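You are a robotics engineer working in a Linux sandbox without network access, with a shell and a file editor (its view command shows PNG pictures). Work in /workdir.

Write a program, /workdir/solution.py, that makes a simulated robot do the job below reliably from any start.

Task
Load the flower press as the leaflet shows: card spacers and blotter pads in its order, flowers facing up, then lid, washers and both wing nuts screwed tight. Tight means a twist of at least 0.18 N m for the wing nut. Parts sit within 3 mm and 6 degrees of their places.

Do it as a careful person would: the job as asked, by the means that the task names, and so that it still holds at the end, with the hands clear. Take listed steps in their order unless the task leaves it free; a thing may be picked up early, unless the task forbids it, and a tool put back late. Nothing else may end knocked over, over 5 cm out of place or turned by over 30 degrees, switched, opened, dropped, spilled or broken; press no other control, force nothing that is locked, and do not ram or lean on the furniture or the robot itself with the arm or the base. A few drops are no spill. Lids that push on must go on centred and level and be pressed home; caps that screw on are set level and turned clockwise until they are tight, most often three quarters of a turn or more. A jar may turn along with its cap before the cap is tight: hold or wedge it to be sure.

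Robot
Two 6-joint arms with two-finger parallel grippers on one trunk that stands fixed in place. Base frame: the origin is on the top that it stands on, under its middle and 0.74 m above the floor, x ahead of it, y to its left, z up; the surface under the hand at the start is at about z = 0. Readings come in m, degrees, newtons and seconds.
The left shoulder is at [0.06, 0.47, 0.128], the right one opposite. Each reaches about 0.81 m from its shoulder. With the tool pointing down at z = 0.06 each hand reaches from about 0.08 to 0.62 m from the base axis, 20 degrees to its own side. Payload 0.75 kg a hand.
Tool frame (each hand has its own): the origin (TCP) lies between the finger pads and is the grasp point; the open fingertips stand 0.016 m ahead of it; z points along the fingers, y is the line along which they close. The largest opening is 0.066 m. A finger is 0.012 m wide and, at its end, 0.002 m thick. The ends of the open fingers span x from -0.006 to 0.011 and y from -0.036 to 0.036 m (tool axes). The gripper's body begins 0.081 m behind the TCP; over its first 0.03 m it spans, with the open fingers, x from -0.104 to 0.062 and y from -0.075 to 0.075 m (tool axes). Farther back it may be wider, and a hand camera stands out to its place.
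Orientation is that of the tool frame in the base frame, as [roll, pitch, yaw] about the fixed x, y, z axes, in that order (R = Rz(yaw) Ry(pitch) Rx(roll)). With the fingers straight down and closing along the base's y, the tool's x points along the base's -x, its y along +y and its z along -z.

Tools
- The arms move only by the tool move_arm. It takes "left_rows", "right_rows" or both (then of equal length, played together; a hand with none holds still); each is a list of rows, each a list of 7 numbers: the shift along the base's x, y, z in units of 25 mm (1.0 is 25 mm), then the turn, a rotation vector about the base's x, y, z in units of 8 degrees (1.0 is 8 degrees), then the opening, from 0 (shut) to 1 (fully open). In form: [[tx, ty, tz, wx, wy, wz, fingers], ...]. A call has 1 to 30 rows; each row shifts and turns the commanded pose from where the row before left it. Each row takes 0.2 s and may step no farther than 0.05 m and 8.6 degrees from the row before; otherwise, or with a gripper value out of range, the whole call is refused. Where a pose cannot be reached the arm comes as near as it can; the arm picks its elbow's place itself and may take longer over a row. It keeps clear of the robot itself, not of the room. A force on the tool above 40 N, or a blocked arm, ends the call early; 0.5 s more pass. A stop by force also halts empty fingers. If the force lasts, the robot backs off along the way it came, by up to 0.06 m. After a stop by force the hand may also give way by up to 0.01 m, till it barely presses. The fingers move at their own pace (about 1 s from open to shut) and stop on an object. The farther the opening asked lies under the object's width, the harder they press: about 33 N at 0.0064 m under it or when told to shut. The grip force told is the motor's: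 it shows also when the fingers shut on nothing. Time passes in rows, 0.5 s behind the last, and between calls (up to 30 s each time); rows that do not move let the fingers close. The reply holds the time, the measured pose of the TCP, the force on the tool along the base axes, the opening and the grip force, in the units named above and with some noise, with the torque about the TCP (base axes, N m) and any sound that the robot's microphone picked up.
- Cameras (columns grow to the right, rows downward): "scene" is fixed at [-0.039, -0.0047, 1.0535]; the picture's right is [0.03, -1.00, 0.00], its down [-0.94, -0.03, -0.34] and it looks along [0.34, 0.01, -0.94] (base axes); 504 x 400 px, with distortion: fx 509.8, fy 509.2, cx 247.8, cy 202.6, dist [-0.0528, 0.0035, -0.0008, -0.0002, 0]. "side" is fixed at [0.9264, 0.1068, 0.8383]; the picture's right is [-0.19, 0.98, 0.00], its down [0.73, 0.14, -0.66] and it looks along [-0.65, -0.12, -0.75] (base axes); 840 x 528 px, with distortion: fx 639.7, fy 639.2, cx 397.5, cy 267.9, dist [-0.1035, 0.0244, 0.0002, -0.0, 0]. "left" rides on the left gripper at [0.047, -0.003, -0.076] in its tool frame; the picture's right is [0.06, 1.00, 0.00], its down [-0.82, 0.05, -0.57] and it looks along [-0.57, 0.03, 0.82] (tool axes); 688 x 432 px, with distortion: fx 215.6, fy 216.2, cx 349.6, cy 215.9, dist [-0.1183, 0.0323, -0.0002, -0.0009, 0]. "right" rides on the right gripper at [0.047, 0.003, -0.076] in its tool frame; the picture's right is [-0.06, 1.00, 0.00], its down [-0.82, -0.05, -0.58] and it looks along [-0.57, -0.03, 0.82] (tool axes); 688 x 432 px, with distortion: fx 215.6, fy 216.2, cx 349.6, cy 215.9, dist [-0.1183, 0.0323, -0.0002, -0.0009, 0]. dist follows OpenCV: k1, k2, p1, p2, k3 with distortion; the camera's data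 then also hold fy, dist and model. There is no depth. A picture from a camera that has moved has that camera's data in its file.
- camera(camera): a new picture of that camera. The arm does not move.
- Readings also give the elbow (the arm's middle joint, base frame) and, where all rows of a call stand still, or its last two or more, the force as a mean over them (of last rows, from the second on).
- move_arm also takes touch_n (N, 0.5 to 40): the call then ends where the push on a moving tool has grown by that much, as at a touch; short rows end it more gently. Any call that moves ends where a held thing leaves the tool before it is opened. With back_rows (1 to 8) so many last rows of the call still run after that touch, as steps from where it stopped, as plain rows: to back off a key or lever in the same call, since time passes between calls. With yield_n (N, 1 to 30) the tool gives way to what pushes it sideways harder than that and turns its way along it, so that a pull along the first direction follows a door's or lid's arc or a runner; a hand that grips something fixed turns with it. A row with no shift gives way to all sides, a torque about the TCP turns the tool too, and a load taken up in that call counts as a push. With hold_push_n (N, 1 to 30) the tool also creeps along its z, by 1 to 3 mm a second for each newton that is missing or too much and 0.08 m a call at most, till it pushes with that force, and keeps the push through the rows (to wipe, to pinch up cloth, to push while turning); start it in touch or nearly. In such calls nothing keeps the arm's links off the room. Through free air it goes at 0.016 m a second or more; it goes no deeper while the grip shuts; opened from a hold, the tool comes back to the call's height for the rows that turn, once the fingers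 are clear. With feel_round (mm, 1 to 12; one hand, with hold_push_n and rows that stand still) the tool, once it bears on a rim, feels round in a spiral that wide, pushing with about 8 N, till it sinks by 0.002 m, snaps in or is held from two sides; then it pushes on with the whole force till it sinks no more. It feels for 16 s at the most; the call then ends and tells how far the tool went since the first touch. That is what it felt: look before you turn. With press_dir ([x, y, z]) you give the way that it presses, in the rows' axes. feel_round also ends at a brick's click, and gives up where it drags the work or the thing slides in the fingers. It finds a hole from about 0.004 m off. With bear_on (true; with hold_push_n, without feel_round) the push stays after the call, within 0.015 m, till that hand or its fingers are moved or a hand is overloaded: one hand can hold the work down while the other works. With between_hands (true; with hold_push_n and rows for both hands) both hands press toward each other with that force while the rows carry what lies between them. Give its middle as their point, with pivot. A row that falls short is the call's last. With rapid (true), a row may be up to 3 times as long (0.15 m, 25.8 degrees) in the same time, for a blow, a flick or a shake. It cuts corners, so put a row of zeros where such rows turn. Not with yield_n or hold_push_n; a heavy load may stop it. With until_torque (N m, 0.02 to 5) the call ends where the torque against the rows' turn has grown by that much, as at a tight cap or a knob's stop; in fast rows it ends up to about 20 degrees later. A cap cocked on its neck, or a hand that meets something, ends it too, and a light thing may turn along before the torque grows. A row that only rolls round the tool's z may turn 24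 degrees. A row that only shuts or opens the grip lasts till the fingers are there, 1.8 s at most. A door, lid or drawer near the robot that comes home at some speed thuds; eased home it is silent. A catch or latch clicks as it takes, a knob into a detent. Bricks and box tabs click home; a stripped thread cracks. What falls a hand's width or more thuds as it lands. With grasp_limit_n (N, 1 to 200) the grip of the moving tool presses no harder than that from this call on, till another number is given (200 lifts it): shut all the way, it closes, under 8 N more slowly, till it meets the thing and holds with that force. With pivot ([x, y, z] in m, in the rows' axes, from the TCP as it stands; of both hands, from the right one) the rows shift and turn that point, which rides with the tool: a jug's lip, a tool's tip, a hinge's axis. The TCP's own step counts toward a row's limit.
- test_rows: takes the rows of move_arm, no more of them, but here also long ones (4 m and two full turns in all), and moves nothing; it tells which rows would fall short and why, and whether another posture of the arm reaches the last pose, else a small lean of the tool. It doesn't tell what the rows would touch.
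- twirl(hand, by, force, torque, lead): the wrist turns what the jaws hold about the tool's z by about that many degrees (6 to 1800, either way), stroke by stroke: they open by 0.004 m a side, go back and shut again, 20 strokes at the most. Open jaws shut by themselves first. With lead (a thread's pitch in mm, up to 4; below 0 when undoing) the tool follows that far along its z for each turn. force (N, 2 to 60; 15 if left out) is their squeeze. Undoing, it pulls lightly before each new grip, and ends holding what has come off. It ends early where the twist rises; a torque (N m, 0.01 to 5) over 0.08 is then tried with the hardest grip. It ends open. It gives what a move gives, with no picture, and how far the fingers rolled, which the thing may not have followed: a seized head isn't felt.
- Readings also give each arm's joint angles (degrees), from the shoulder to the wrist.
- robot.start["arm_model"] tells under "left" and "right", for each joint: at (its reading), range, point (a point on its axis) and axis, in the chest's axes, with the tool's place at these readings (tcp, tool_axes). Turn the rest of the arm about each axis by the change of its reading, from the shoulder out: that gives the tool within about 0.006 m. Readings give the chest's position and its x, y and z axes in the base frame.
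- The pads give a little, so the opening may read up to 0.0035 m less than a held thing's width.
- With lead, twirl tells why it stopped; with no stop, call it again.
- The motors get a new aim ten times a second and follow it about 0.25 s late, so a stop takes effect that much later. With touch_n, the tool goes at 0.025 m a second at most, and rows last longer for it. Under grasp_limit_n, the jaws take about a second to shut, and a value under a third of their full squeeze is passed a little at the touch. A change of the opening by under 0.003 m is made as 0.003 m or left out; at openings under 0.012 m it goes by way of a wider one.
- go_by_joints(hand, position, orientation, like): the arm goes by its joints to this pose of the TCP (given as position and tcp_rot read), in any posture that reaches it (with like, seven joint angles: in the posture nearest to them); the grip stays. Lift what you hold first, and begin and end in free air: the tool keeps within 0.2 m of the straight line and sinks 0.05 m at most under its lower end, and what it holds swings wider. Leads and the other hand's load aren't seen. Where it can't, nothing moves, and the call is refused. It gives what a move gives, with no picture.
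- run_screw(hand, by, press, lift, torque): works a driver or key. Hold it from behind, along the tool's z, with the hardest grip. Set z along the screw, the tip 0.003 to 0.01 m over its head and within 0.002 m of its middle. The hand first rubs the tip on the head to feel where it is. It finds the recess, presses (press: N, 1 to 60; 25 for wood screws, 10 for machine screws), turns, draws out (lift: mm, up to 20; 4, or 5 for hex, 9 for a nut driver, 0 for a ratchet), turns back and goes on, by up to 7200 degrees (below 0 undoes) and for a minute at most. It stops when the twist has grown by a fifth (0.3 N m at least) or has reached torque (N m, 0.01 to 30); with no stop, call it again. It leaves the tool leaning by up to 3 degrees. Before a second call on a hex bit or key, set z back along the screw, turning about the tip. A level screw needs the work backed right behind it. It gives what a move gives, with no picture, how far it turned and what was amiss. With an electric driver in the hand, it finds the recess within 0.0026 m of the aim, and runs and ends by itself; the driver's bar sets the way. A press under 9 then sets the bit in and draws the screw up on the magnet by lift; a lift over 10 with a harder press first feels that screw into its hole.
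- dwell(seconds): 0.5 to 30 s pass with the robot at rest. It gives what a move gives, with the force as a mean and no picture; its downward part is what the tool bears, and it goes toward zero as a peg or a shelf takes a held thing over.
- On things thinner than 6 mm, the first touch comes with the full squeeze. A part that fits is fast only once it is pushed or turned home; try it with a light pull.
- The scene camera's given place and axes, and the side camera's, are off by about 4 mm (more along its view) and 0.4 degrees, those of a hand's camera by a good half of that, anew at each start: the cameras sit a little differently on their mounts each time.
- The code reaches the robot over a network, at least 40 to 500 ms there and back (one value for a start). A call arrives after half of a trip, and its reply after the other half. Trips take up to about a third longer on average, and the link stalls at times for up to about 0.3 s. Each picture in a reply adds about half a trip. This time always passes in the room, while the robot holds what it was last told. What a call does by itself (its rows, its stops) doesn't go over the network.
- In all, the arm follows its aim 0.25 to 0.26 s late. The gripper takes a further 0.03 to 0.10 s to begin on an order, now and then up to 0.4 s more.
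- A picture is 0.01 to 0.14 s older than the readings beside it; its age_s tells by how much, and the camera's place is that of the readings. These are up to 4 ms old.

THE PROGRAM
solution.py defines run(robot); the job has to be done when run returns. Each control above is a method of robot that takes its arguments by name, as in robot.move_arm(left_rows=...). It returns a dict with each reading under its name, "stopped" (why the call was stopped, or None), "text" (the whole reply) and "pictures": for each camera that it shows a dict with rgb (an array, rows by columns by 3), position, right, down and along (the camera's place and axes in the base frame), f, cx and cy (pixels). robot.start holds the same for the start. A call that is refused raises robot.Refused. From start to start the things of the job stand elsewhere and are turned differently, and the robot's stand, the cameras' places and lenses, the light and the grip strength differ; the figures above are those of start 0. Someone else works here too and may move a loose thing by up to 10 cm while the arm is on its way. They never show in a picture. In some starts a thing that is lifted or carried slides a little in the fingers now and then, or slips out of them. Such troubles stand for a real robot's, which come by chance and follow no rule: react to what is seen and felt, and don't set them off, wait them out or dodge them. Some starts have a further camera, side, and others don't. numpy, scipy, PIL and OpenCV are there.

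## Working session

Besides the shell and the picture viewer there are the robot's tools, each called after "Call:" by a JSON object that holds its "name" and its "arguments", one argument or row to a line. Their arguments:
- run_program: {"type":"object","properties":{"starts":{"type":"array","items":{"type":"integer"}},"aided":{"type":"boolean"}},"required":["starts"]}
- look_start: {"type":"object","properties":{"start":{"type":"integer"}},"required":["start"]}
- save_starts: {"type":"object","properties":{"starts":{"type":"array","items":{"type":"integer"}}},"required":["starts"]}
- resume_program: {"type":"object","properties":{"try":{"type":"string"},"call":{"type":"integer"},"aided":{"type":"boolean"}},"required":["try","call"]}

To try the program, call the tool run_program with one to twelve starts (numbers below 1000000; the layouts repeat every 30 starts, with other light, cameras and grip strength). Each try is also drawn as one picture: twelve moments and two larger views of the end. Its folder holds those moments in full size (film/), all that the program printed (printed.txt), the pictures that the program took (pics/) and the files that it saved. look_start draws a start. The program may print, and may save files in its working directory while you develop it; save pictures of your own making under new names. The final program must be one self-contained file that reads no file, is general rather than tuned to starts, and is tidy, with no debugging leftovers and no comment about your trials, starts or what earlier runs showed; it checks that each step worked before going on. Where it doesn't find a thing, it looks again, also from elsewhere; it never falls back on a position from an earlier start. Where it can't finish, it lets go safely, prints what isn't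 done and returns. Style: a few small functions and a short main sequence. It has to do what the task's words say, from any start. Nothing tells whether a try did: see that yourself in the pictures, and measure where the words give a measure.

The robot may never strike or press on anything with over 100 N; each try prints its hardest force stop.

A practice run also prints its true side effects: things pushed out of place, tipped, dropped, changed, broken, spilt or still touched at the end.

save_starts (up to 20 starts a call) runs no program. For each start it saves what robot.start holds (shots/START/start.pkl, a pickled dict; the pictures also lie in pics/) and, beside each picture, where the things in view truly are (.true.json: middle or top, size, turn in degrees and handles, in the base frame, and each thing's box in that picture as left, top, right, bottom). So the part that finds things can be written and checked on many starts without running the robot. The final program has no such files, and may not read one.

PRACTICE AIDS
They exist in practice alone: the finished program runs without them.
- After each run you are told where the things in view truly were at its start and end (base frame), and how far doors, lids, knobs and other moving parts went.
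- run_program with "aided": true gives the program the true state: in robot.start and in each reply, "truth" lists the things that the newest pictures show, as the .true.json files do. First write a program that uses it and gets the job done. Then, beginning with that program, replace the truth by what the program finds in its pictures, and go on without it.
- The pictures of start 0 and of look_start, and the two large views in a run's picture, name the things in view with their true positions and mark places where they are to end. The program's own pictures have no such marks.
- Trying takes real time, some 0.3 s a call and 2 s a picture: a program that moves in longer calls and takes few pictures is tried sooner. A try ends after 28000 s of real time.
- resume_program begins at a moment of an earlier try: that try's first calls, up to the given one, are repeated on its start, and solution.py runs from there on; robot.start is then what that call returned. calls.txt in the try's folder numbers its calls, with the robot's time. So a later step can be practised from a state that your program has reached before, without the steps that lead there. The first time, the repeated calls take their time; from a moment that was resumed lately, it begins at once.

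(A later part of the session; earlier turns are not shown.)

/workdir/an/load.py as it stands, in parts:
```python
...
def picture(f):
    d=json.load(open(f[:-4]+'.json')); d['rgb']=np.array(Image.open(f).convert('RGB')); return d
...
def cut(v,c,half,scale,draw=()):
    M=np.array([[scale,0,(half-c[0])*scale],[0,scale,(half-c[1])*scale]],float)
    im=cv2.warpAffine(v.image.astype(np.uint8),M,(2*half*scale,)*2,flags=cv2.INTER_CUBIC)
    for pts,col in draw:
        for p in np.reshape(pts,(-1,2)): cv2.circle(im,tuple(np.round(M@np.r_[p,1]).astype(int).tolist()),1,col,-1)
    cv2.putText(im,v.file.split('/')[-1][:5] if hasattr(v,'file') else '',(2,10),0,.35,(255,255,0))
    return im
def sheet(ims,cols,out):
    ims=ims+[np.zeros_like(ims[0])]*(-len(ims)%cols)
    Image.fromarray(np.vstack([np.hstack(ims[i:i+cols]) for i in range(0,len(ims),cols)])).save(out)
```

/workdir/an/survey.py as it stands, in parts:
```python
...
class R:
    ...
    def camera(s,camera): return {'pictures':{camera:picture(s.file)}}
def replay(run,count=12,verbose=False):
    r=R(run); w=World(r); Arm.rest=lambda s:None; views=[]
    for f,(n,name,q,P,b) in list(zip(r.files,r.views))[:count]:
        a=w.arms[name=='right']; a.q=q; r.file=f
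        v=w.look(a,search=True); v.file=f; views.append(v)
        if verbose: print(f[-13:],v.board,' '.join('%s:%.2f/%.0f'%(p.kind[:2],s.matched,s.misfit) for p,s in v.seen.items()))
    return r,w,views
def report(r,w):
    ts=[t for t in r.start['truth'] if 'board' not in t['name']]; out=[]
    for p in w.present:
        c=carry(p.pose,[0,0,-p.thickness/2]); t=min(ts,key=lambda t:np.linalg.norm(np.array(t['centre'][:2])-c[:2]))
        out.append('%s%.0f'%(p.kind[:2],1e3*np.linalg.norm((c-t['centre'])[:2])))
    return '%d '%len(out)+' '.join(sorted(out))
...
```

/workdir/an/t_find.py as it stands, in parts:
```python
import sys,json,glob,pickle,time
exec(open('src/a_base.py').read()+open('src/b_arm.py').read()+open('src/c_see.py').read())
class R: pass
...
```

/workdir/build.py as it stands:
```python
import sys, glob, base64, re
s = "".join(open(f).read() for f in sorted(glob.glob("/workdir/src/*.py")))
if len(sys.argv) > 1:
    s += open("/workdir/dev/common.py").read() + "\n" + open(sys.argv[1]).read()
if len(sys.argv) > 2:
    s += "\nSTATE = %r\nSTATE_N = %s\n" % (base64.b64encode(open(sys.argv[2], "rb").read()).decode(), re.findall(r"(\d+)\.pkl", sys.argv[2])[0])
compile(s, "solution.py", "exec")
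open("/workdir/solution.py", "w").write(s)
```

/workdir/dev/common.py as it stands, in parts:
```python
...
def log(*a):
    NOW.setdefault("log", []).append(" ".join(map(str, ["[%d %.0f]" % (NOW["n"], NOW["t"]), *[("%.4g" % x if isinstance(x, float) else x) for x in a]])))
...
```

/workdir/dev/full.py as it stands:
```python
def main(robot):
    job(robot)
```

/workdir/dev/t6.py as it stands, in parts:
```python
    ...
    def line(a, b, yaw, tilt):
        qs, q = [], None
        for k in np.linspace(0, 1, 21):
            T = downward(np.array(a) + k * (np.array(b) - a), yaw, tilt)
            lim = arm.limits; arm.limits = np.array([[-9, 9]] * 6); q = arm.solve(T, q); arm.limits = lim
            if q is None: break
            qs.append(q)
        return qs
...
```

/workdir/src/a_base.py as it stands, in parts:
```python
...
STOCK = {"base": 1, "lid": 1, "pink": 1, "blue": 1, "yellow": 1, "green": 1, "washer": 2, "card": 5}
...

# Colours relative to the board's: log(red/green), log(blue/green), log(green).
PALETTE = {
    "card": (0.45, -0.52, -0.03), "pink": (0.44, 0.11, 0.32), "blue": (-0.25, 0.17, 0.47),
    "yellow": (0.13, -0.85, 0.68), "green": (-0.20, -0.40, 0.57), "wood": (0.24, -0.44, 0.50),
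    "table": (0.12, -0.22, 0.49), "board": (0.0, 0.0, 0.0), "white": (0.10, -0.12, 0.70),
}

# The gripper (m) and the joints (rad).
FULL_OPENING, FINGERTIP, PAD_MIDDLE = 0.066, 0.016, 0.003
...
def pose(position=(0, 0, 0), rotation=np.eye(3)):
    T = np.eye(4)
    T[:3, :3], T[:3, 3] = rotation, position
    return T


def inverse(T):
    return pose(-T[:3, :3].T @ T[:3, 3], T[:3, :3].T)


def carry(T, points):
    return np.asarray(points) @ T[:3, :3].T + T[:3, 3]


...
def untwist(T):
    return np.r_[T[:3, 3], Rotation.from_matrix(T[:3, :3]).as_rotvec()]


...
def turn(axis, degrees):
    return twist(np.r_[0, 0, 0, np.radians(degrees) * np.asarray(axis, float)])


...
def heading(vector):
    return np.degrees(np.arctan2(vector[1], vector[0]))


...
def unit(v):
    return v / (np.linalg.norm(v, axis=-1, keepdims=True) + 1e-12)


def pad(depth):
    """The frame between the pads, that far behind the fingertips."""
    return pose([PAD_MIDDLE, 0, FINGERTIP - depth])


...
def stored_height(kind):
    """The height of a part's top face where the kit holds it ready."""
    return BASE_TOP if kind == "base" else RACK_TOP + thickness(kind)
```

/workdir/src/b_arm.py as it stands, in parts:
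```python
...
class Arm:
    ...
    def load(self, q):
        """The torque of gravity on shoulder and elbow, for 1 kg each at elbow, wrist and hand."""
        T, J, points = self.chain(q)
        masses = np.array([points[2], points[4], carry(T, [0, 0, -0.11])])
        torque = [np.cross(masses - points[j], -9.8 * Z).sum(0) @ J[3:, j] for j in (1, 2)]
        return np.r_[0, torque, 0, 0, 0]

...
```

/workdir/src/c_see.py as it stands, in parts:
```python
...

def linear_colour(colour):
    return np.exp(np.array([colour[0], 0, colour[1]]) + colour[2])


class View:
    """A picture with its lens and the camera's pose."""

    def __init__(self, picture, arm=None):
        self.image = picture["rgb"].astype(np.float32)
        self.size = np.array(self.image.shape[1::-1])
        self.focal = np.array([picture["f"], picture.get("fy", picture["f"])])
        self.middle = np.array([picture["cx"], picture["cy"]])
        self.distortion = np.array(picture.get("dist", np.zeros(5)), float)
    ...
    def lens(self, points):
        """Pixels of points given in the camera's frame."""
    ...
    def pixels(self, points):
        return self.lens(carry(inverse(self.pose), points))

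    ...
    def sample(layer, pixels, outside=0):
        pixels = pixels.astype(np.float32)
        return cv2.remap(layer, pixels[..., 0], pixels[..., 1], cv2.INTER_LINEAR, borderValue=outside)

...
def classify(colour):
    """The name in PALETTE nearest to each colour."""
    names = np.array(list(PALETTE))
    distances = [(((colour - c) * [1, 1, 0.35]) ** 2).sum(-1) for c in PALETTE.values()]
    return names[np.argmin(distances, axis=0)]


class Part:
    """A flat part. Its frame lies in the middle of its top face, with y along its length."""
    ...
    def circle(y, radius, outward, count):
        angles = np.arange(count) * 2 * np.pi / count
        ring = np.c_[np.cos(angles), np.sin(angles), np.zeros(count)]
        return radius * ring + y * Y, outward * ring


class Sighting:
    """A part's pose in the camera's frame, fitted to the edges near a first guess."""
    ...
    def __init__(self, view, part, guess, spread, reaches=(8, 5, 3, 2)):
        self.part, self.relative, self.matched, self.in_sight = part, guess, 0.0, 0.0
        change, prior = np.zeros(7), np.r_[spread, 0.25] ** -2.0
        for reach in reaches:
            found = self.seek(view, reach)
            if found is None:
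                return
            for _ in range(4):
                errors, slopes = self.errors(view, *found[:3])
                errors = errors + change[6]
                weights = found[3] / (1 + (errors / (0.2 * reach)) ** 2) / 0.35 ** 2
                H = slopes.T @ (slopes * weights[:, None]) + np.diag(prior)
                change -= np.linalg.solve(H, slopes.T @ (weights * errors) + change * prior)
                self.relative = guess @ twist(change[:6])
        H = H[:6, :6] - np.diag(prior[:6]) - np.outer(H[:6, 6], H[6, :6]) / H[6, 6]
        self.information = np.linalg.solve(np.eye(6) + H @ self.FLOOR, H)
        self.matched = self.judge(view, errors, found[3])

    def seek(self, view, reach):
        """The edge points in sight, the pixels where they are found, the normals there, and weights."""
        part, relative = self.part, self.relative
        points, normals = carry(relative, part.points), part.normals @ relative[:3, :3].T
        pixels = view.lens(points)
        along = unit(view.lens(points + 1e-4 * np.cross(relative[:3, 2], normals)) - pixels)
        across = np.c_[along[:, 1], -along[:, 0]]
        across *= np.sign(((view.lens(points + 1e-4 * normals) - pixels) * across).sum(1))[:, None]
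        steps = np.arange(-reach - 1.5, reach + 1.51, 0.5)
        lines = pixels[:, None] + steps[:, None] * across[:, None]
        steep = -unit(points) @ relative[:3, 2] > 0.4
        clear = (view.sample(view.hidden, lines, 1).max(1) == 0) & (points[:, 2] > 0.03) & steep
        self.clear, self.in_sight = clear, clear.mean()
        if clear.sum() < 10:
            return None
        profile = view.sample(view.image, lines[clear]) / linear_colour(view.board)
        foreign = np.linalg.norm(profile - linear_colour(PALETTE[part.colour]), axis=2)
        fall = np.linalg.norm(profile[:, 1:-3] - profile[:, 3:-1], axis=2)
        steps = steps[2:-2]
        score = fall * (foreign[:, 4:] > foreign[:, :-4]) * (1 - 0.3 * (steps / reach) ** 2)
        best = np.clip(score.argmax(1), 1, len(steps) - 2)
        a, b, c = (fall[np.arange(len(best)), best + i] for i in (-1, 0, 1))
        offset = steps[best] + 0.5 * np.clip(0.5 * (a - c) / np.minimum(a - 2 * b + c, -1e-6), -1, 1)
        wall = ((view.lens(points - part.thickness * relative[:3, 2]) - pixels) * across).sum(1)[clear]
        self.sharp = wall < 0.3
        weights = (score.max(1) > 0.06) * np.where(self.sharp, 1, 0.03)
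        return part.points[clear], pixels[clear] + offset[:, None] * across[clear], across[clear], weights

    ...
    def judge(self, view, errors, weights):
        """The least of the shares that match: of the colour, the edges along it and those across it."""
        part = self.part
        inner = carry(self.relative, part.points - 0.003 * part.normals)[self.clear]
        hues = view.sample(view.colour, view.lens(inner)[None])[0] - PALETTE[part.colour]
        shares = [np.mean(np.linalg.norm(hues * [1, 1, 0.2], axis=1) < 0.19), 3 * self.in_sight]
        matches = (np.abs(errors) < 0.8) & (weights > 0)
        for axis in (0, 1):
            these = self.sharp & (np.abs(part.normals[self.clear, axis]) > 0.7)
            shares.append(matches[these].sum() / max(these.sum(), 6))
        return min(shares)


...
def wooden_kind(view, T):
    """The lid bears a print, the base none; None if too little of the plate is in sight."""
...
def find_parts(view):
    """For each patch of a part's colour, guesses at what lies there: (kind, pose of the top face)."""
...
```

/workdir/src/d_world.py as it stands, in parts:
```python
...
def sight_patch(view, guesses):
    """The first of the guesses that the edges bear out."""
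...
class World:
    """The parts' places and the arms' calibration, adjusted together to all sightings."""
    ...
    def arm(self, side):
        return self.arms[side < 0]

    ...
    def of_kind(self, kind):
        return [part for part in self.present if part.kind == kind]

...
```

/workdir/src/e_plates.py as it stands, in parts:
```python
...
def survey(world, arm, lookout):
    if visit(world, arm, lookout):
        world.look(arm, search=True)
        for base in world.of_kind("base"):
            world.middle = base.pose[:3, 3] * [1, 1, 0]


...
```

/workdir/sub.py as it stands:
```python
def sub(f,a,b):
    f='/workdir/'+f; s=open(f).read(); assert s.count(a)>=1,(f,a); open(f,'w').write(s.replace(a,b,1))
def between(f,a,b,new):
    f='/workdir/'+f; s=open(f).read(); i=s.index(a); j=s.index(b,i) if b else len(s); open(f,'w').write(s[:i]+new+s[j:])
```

View /workdir/m.png

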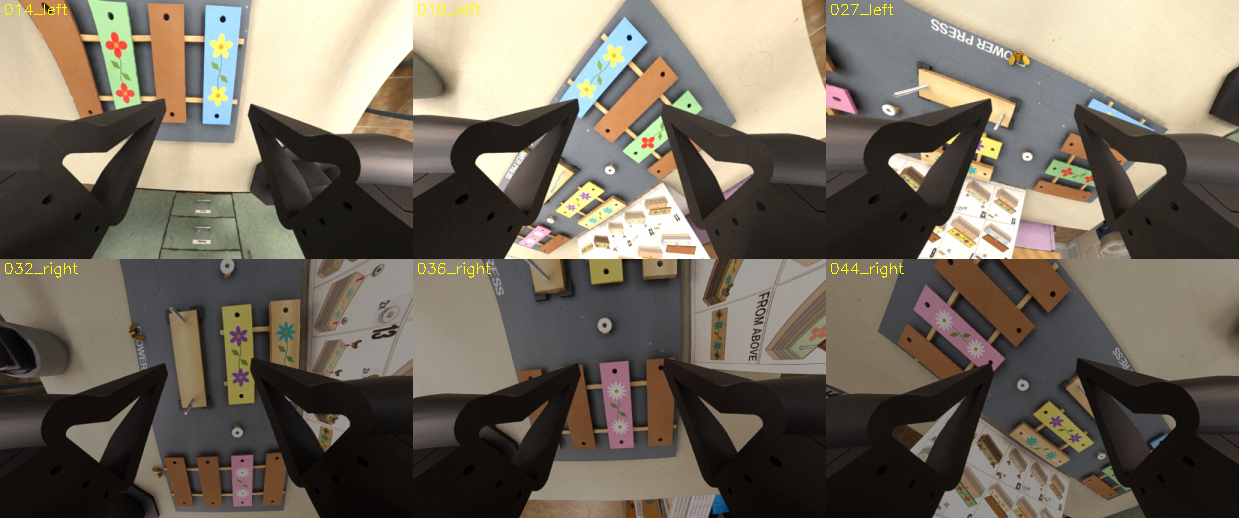

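```bash
cd /workdir; cat > an/s8.py <<'E'
__name__='x'; exec(open('/workdir/an/survey.py').read())
for n in (6,7,8):
    r,w,views=replay(sys.argv[1],n)
    for p in w.of_kind('washer'):
        print(n,untwist(p.pose)*1e3)
        for a,q,ss in w.shots:
            for s in ss:
                if s.part is p: print('     ',a.name,untwist(a.camera(q)@s.relative)*1e3,'%.0f'%s.misfit,np.linalg.eigvalsh(s.information)[:3])
E
python3 an/s8.py runs/020_start8 | tail -22
```

```text
      left [409.7   98.49  24.91   8.66 -32.43   0.39] 1 [  0.   542.93 553.27]
      left [409.24  98.79  26.19  -1.06  -2.13   0.69] 1 [  0.   241.06 328.93]
      left [409.5   97.43  25.   -18.96 -29.16   1.03] 1 [  0.   453.12 508.65]
6 [ 415.17 -197.25   24.02   -0.25   -0.62  110.77]
      left [ 413.88 -195.92   25.2     0.55  -22.71    1.09] 1 [   0.   1470.67 1634.8 ]
7 [  404.74    92.5     23.91    -0.      -0.68 -1710.93]
      left [405.3   92.1   30.32  71.92  21.2   30.71] 6 [  0.   101.3  126.77]
      left [405.35  94.41  25.04   7.92 -32.77 -11.35] 1 [  0.   542.93 553.27]
      left [404.89  94.69  26.31  -1.44  -2.41 -10.97] 1 [  0.   241.06 328.93]
      left [405.1   93.26  25.19 -19.73 -29.22 -10.65] 1 [  0.   453.12 508.65]
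7 [ 407.62 -201.79   24.06   -0.58   -0.97  316.16]
      left [ 406.05 -200.12   25.57   -0.18  -22.88  -10.59] 1 [   0.   1470.67 1634.8 ]
      right [ 407.03 -199.08   28.19    6.32  -20.56  -14.01] 2 [  0.   465.34 494.58]
8 [  338.83   121.54    23.78    -0.16    -0.84 -1952.33]
      left [403.57  89.22  30.94  70.76  20.75  24.11] 21 [  0.   101.3  126.77]
      left [403.69  91.99  25.22   7.62 -33.26 -17.56] 1 [  0.   542.93 553.27]
      left [403.05  92.24  26.53  -1.54  -2.69 -17.47] 4 [  0.   241.06 328.93]
      left [403.3   90.57  25.79 -21.15 -29.29 -16.9 ] 0 [  0.   453.12 508.65]
8 [ 405.42 -205.18   23.94   -0.39   -0.94  406.99]
      left [ 402.41 -202.81   26.56   -1.58  -23.01  -16.84] 2 [   0.   1470.67 1634.8 ]
      right [ 404.83 -201.71   29.01    7.71  -19.37  -46.88] 3 [  0.   465.34 494.58]
      right [ 405.94 -206.14   27.89   41.62  -56.85  -32.39] 4 [  0.   164.69 219.61]
```

```bash
cd /workdir; python3 - <<'E'
from sub import *
sub('src/c_see.py','''        H = H[:6, :6] - np.diag(prior[:6]) - np.outer(H[:6, 6], H[6, :6]) / H[6, 6]
        self.information''','''        told = 3 if part.kind == "washer" else 6
        H = np.linalg.inv(np.linalg.inv(H)[:told, :told]) - np.diag(prior[:told])
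        H = np.pad(H, (0, 6 - told))
        self.information''')
E
python3 build.py dev/full.py; ls runs/012*/calls.pkl runs/011*/calls.pkl; cat > an/cols.py <<'E'
__name__='x'; exec(open('/workdir/an/survey.py').read())
data=[]
KINDS=['card','pink','card','blue','card','yellow','card','green','card','lid','washer','washer',None,None,'base']
for run in sys.argv[1:]:
    r,w,views=replay(run); print(run,report(r,w),flush=True)
    T=r.start['truth']; b=[t for t in T if 'board' in t['name']][0]['centre']
    S={'pink':(.039,-.29),'blue':(-.115,.29),'green':(.039,.29),'yellow':(.04,0),'lid':(.118,0),'base':(-.05,0)}
    items=list(S.items())+[('card',p) for p in [(-.038,.29),(.116,.29),(-.115,-.29),(-.038,-.29),(.116,-.29)]]+[('washer',(.03,.147)),('washer',(.03,-.147))]
    A=[];B=[]
    for k,p in items:
        c=np.array(b[:2])+p
        for q in w.of_kind(k):
            if np.linalg.norm(q.pose[:2,3]-c)<.012: A.append(np.r_[c,1]);B.append(q.pose[:2,3])
    M=np.linalg.lstsq(np.array(A),np.array(B),rcond=None)[0]
    out=[]
    for v in views:
        v.pose=v.arm.camera(v.q)
        poses=[(k,pose(np.r_[np.r_[np.array(b[:2])+p,1]@M,stored_height(k)])@turn(Z,heading(M[0]))) for k,p in items]
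        out.append((v.file,v.arm.name,v.pose,poses))
    pickle.dump(out,open(run+'/posed.pkl','wb'))
E
(python3 an/cols.py runs/020_start{3,4,5,6,8} > /tmp/a.txt 2>&1 & python3 an/cols.py runs/020_start{9,14,17,21,27} > /tmp/b.txt 2>&1; wait); cat /tmp/a.txt /tmp/b.txt
```

```text
runs/011_start0/calls.pkl
runs/011_start2/calls.pkl
runs/011_start5/calls.pkl
runs/012_start0/calls.pkl
runs/012_start14/calls.pkl
runs/012_start15/calls.pkl
runs/012_start21/calls.pkl
runs/012_start28/calls.pkl
runs/012_start5/calls.pkl
runs/020_start3 13 ba3 bl3 ca3 ca3 ca3 ca3 ca3 gr3 li3 pi3 wa3 wa3 ye3
runs/020_start4 13 ba9 bl5 ca12 ca12 ca12 ca6 ca7 gr7 li10 pi12 wa11 wa8 ye9
runs/020_start5 13 ba1 bl1 ca1 ca1 ca1 ca1 ca1 gr1 li1 pi1 wa1 wa1 ye1
runs/020_start6 12 ba4 bl3 ca3 ca3 ca4 ca4 ca4 gr3 li4 pi4 wa4 wa4
runs/020_start8 12 ba299 bl5 ca5 ca5 ca6 ca6 ca6 gr5 li6 pi6 wa6 wa6
runs/020_start9 13 ba3 bl3 ca2 ca2 ca3 ca3 ca4 gr3 li7 pi3 wa3 wa3 ye3
runs/020_start14 13 ba1 bl5 ca3 ca3 ca4 ca5 ca6 gr6 li7 pi3 wa2 wa4 ye2
runs/020_start17 13 ba1 bl0 ca0 ca1 ca1 ca1 ca2 gr0 li1 pi1 wa1 wa1 ye1
runs/020_start21 13 ba2 bl2 ca2 ca3 ca3 ca4 ca4 gr3 li3 pi4 wa3 wa3 ye3
runs/020_start27 13 ba10 bl9 ca12 ca12 ca12 ca8 ca9 gr8 li10 pi12 wa11 wa9 ye10
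```

```bash
cd /workdir; cat > an/cols2.py <<'E'
__name__='x'; exec(open('/workdir/an/survey.py').read())
import matplotlib; matplotlib.use('Agg'); import matplotlib.pyplot as plt
rows=[]
for run in sorted(glob.glob('runs/020_*')):
    r=R(run); w=World(r)
    for f,name,P,poses in pickle.load(open(run+'/posed.pkl','rb')):
        v=View(picture(f),w.arms[name=='right']); v.pose=P
        for k,T in poses:
            p=Part(k,T); n=36 if k=='washer' else 60
            pts=carry(T,(p.points-0.004*p.normals)[:n]); px=v.pixels(pts)
            ok=(v.sample(v.hidden,px[None],1)[0]==0)&(unit(P[:3,3]-pts)[:,2]>.5)
            if ok.mean()>.4:
                c=v.sample(v.colour,px[None])[0][ok]; raw=v.sample(v.image,px[None])[0][ok]
                rows.append((run[-2:],name,k,np.median(c,0),np.median(raw,0),v.board))
pickle.dump(rows,open('/tmp/rows.pkl','wb'))
col=dict(card='saddlebrown',pink='magenta',blue='b',green='g',yellow='gold',lid='orange',base='r',washer='k')
fig,ax=plt.subplots(1,2,figsize=(13,6))
for _,_,k,c,raw,b in rows:
    m='x' if raw.max()>245 else '.'
    ax[0].plot(c[0],c[1],m,color=col[k],ms=4); ax[1].plot(c[2],c[1],m,color=col[k],ms=4)
for k,c in PALETTE.items(): ax[0].plot(c[0],c[1],'c+',ms=14); ax[1].plot(c[2],c[1],'c+',ms=14)
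ax[0].grid();ax[1].grid(); plt.tight_layout(); plt.savefig('m.png',dpi=85)
E
python3 an/cols2.py
```

```text
Traceback (most recent call last):
  File "/workdir/an/cols2.py", line 2, in <module>
    import matplotlib; matplotlib.use('Agg'); import matplotlib.pyplot as plt
    ^^^^^^^^^^^^^^^^^
ModuleNotFoundError: No module named 'matplotlib'
```

View /workdir/m.png

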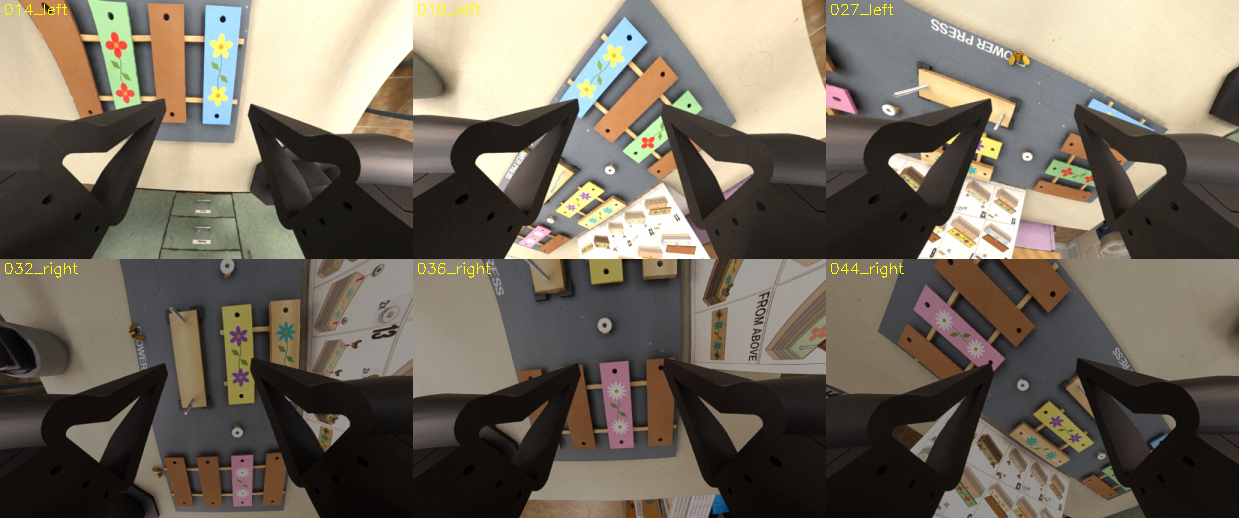

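```bash
cd /workdir; cat > an/plot.py <<'E'
import numpy as np,cv2
from PIL import Image
COL=dict(card=(140,70,20),pink=(255,0,255),blue=(0,0,255),green=(0,150,0),yellow=(200,190,0),lid=(255,140,0),base=(255,0,0),washer=(0,0,0),table=(0,200,200),nut=(120,0,160))
def scatter(points,xr,yr,size=520,step=.2):
    im=np.full((size,size,3),255,np.uint8)
    P=lambda x,y:(int((x-xr[0])/(xr[1]-xr[0])*size),int((yr[1]-y)/(yr[1]-yr[0])*size))
    for t in np.arange(-2,2,step):
        cv2.line(im,P(t,-9),P(t,9),(225,)*3); cv2.line(im,P(-9,t),P(9,t),(225,)*3)
        cv2.putText(im,'%.1f'%t,(P(t,0)[0],size-3),0,.35,(0,0,0)); cv2.putText(im,'%.1f'%t,(0,P(0,t)[1]),0,.35,(0,0,0))
    for x,y,k,m in points:
        if m: cv2.drawMarker(im,P(x,y),COL.get(k,(90,90,90)),cv2.MARKER_TILTED_CROSS if m==1 else cv2.MARKER_CROSS,5 if m==1 else 21)
        else: cv2.circle(im,P(x,y),1,COL[k],-1)
    return im
def save(ims,out='/workdir/m.png'): Image.fromarray(np.hstack(ims)).save(out)
E
python3 - <<'E'
s=open('an/cols2.py').read()
s=s.replace("import matplotlib; matplotlib.use('Agg'); import matplotlib.pyplot as plt","from plot import *")
s=s[:s.index("col=dict")]+'''
save([scatter([(c[i],c[1],k,raw.max()>245) for _,_,k,c,raw,b in rows]+[(c[i],c[1],'',2) for c in PALETTE.values()],xr,(-1.2,.4)) for i,xr in ((0,(-.6,.8)),(2,(-.4,1.1)))])
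'''
open('an/cols2.py','w').write(s)
E
python3 an/cols2.py
```

```text
(no output)
```

View /workdir/m.png

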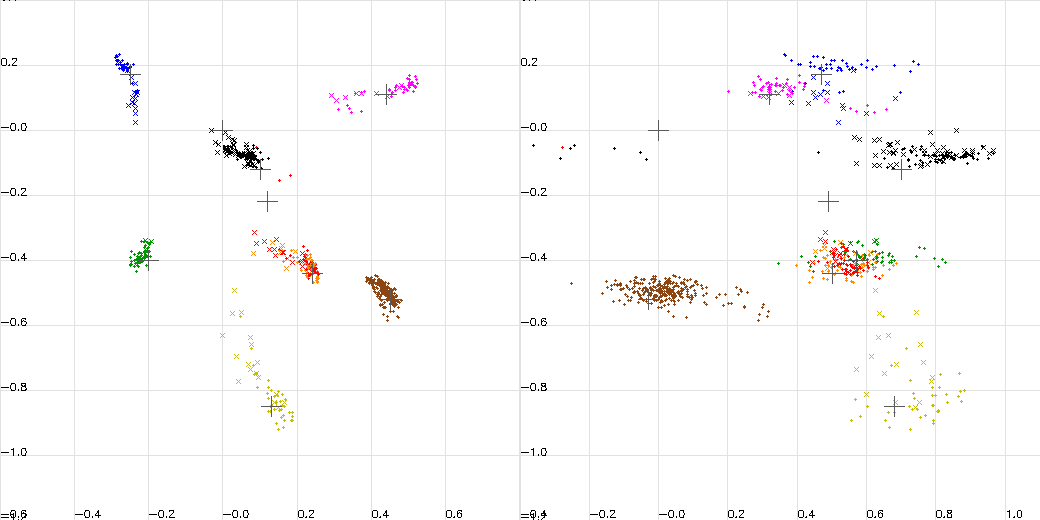

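```bash
cd /workdir; cat > /tmp/p.py <<'E'
import sys; sys.path.insert(0,'/workdir/an')
from plot import *
import pickle
rows=pickle.load(open('/tmp/rows.pkl','rb'))
PAL={"card": (0.45, -0.50, 0), "pink": (0.49, 0.135, 0.32), "blue": (-0.27, 0.20, 0.5),"yellow": (0.145, -0.85, 0.74), "green": (-0.22, -0.39, 0.57), "lid": (0.235, -0.42, 0.55),"base": (0.235, -0.42, 0.55),"washer":(.06,-.08,.8)}
pts=[]
for _,_,k,c,raw,b in rows:
    l=np.exp(np.array([PAL[k][0]+b[0],0,PAL[k][1]+b[1]]))
    i,j=l.argmin(),l.argmax()
    pts.append((((raw[i]+2)/l[i]*l[j]-2)/255,raw[j]/255,k,0))
save([scatter(pts,(.5,1.6),(.5,1.1),step=.1)])
E
python3 /tmp/p.py
```

```text
(no output)
```

View /workdir/m.png

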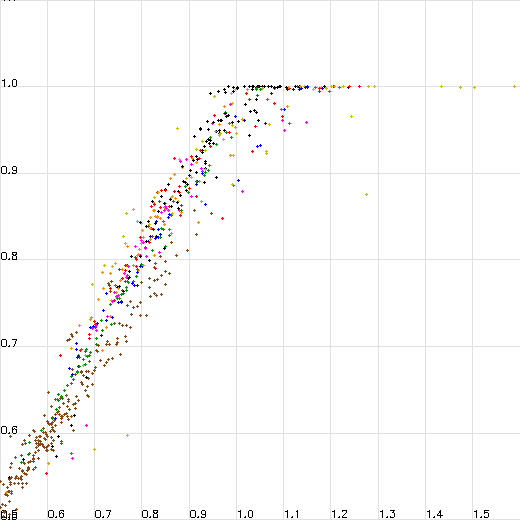

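```bash
cd /workdir; python3 - <<'E'
from sub import *
between('src/a_base.py','# Colours relative','# The gripper','''# Colours relative to the board's, as log(red/green) and log(blue/green): in plain light, and paled by
# glare; then the brightness, as log(green).
PALETTE = {
    "card": ((0.46, -0.52), (0.40, -0.46), 0.0), "pink": ((0.50, 0.14), (0.29, 0.06), 0.35),
    "blue": ((-0.27, 0.21), (-0.22, 0.02), 0.5), "yellow": ((0.16, -0.88), (0.03, -0.54), 0.72),
    "green": ((-0.23, -0.40), (-0.18, -0.32), 0.57), "wood": ((0.24, -0.44), (0.10, -0.34), 0.54),
    "table": ((0.12, -0.22), (0.06, -0.17), 0.49), "white": ((0.09, -0.10), (0.0, -0.03), 0.75),
    "board": ((0.0, 0.0), (0.01, -0.01), 0.0),
}

''')
f='src/c_see.py'
between(f,'def linear_colour','class View','''def linear_colour(hue, brightness):
    return np.exp(np.array([hue[0], 0, hue[1]]) + brightness)


def unlike(colour, name, weight):
    """How far each colour is from the one of this name; weight is that of the brightness."""
    plain, pale, brightness = PALETTE[name]
    hue, paling = colour[..., :2] - plain, np.subtract(pale, plain)
    hue = hue - np.clip(hue @ paling / (paling @ paling), 0, 1)[..., None] * paling
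    return np.sqrt((hue ** 2).sum(-1) + (weight * (colour[..., 2] - brightness)) ** 2)


''')
sub(f,'''    names = np.array(list(PALETTE))
    distances = [(((colour - c) * [1, 1, 0.35]) ** 2).sum(-1) for c in PALETTE.values()]
    return names[np.argmin(distances, axis=0)]''','''    return np.array(list(PALETTE))[np.argmin([unlike(colour, name, 0.3) for name in PALETTE], axis=0)]''')
sub(f,'/ linear_colour(view.board)','/ linear_colour(view.board[:2], view.board[2])')
sub(f,'linear_colour(PALETTE[part.colour])','linear_colour(*PALETTE[part.colour][::2])')
sub(f,'''        hues = view.sample(view.colour, view.lens(inner)[None])[0] - PALETTE[part.colour]
        shares = [np.mean(np.linalg.norm(hues * [1, 1, 0.2], axis=1) < 0.19), 3 * self.in_sight]''','''        colours = view.sample(view.colour, view.lens(inner)[None])[0]
        shares = [np.mean(unlike(colours, part.colour, 0.17) < 0.15), 3 * self.in_sight]''')
sub(f,'''        return min(shares)''','''        self.shares = shares
        return min(shares)''')
E
python3 build.py dev/full.py; cat > an/disc.py <<'E'
__name__='x'; exec(open('/workdir/an/survey.py').read())
from collections import Counter
ims=[];tot=Counter()
for run in sys.argv[1:]:
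    r=R(run); w=World(r)
    for f,name,P,poses in pickle.load(open(run+'/posed.pkl','rb')):
        v=View(picture(f),w.arms[name=='right']); v.pose=P; v.file=f
        found=list(filter(None,[sight_patch(v,g) for g in find_parts(v)]))
        for s in found:
            if not any(k==s.part.kind and np.linalg.norm(T[:3,3]-s.part.pose[:3,3])<.025 for k,T in poses):
                print('FALSE',f[9:],s.part.kind,s.part.pose[:3,3],np.array(s.shares)); tot['false']+=1
                ims.append(cut(v,v.pixels(s.part.pose[:3,3]),100,1,[(v.pixels(carry(s.part.pose,s.part.points)),(0,255,255))]))
        for k,T in poses:
            s=Sighting(v,Part(k,T),inverse(P)@T,np.r_[[.002]*3,[.006]*3],(8,5,3,2))
            if s.in_sight>.7 and unit(P[:3,3]-T[:3,3])[2]>.65:
                d=any(x.part.kind==k and np.linalg.norm(T[:3,3]-x.part.pose[:3,3])<.025 for x in found)
                tot[k]+=1; tot[k+' d']+=d; tot[k+' t']+=s.matched>.7
                if not d or s.matched<=.7:
                    if k in('base','lid','yellow') or s.matched<=.7:
                        print('MISS',f[9:],k,d,np.array(s.shares),wooden_kind(v,P@s.relative) if k in('base','lid') else '')
                        ims.append(cut(v,v.pixels(T[:3,3]),100,1,[(v.pixels(carry(P@s.relative,s.part.points))[::3],(255,0,0))]))
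print({k:(tot[k],int(tot[k+' d']),int(tot[k+' t'])) for k in STOCK},tot['false'])
if ims: sheet(ims[:24],6,'/workdir/m.png')
E
python3 an/disc.py runs/020_*
```

```text
MISS start14/pics/008_left.png base False [0.95 2.15 1.   1.  ] None
MISS start14/pics/050_right.png base False [0.92 2.5  0.73 0.89] base
MISS start17/pics/007_left.png lid False [1.   2.11 1.   0.5 ] lid
MISS start17/pics/007_left.png base False [0.98 2.6  1.   0.17] base
MISS start17/pics/050_right.png base False [0.87 2.25 0.42 1.  ] base
MISS start21/pics/025_left.png base False [0.84 2.15 0.4  0.89] base
MISS start21/pics/052_right.png base False [0.92 2.5  0.73 0.89] base
MISS start27/pics/025_left.png base False [0.88 2.4  0.57 0.89] base
MISS start27/pics/035_right.png card False [0.69 2.86 0.71 0.6 ] 
MISS start27/pics/052_right.png base False [0.89 2.35 0.62 0.89] base
MISS start3/pics/007_left.png base False [1.  2.5 1.  0. ] base
MISS start3/pics/023_left.png base False [0.81 2.65 0.67 0.89] base
FALSE start3/pics/032_right.png lid [ 0.52 -0.03  0.  ] [0.93 2.96 0.89 0.87]
MISS start3/pics/032_right.png lid False [0.98 2.29 1.   1.  ] lid
MISS start3/pics/049_right.png base False [0.95 2.15 0.88 0.78] base
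MISS start4/pics/007_left.png base False [1.   2.25 1.   0.  ] base
MISS start4/pics/049_right.png base False [0.91 2.35 0.62 0.89] base
MISS start5/pics/024_left.png base False [0.9  2.5  0.73 1.  ] base
MISS start5/pics/050_right.png base False [0.88 2.5  0.6  0.78] base
MISS start6/pics/007_left.png base False [1.   2.25 1.   0.  ] base
MISS start6/pics/014_left.png green False [0.84 2.39 0.85 0.64] 
MISS start6/pics/023_left.png base True [0.89 2.25 0.62 1.  ] base
MISS start6/pics/048_right.png base False [0.82 2.2  0.5  0.78] None
MISS start6/pics/048_right.png card False [0.75 2.14 0.9  0.53] 
MISS start8/pics/014_left.png card False [0.88 2.43 1.   0.55] 
MISS start8/pics/032_right.png washer False [1.   2.44 1.   0.67] 
MISS start9/pics/008_left.png base False [1.  2.3 1.  0. ] base
MISS start9/pics/016_left.png green False [0.84 2.39 0.92 0.7 ] 
MISS start9/pics/029_left.png base False [0.94 2.55 0.77 0.94] base
MISS start9/pics/039_right.png card False [0.75 2.11 0.68 0.85] 
MISS start9/pics/048_right.png card False [0.93 2.11 0.5  1.  ] 
MISS start9/pics/052_right.png base False [0.88 2.4  0.5  1.  ] base
{'base': (54, 34, 39), 'lid': (6, 4, 5), 'pink': (26, 21, 26), 'blue': (35, 35, 35), 'yellow': (19, 19, 19), 'green': (39, 29, 37), 'washer': (107, 106, 106), 'card': (140, 123, 135)} 1
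```

View /workdir/m.png

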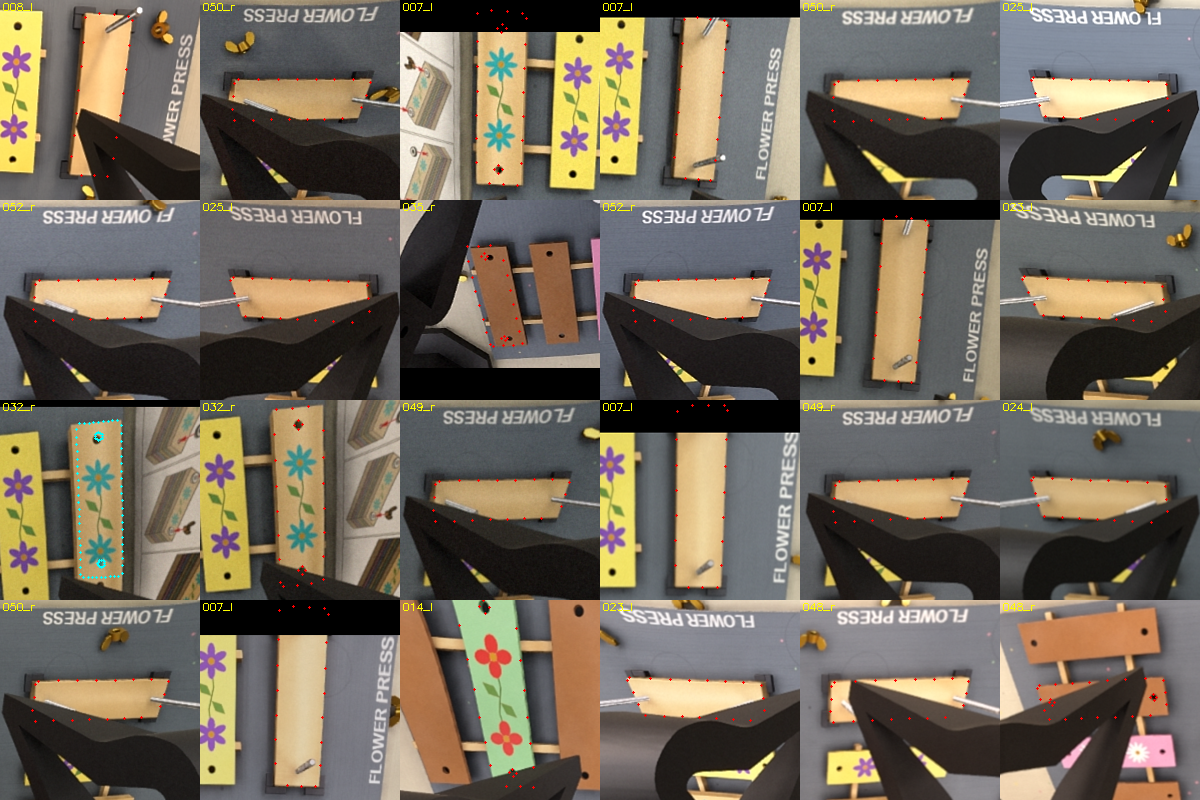

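```bash
cd /workdir; ls; wc -l src/*.py dev/*.py an/*.py; cat build.py sub.py
```

```text
an
build.py
crop.py
dev
exp_fr.py
m.png
mm.py
mont.py
pics
runs
shots
solution.py
src
src_bak_ctx4
start0
sub.py
t.py
tab.py
v
   150 src/a_base.py
   237 src/b_arm.py
   317 src/c_see.py
   221 src/d_world.py
   211 src/e_plates.py
    56 src/e_room.py
   137 src/f_nutsee.py
    56 src/g_washers.py
   213 src/h_nuts.py
   122 src/i_screw.py
    56 src/z_main.py
    97 dev/common.py
     2 dev/full.py
    19 dev/t1.py
    29 dev/t2.py
    20 dev/t3.py
    11 dev/t4.py
    17 dev/t5.py
    49 dev/t6.py
    42 dev/t7.py
    40 dev/t8.py
    18 dev/t9.py
    31 an/brass.py
    18 an/cal.py
    30 an/cal2.py
     8 an/calls.py
    27 an/col.py
    20 an/cols.py
    17 an/cols2.py
    23 an/disc.py
    20 an/fing.py
    11 an/foot.py
    12 an/fr.py
     9 an/fr2.py
    28 an/grasps.py
    10 an/heights.py
    18 an/joints.py
    29 an/kin.py
    25 an/load.py
    13 an/nutfit.py
    22 an/nutfit2.py
    24 an/nutgrasp.py
    22 an/nutpics.py
    29 an/nutshape.py
    21 an/offline.py
    12 an/over.py
    14 an/plot.py
     5 an/present.py
    15 an/print.py
    16 an/rails.py
    13 an/replay.py
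     8 an/s8.py
    35 an/spots.py
     9 an/studs.py
     7 an/sum.py
    23 an/survey.py
    15 an/t_find.py
    21 an/tipped.py
    91 an/vis.py
    19 an/x.py
    12 an/x2.py
  2902 total
import sys, glob, base64, re
s = "".join(open(f).read() for f in sorted(glob.glob("/workdir/src/*.py")))
if len(sys.argv) > 1:
    s += open("/workdir/dev/common.py").read() + "\n" + open(sys.argv[1]).read()
if len(sys.argv) > 2:
    s += "\nSTATE = %r\nSTATE_N = %s\n" % (base64.b64encode(open(sys.argv[2], "rb").read()).decode(), re.findall(r"(\d+)\.pkl", sys.argv[2])[0])
compile(s, "solution.py", "exec")
open("/workdir/solution.py", "w").write(s)
def sub(f,a,b):
    f='/workdir/'+f; s=open(f).read(); assert s.count(a)>=1,(f,a); open(f,'w').write(s.replace(a,b,1))
def between(f,a,b,new):
    f='/workdir/'+f; s=open(f).read(); i=s.index(a); j=s.index(b,i) if b else len(s); open(f,'w').write(s[:i]+new+s[j:])
```

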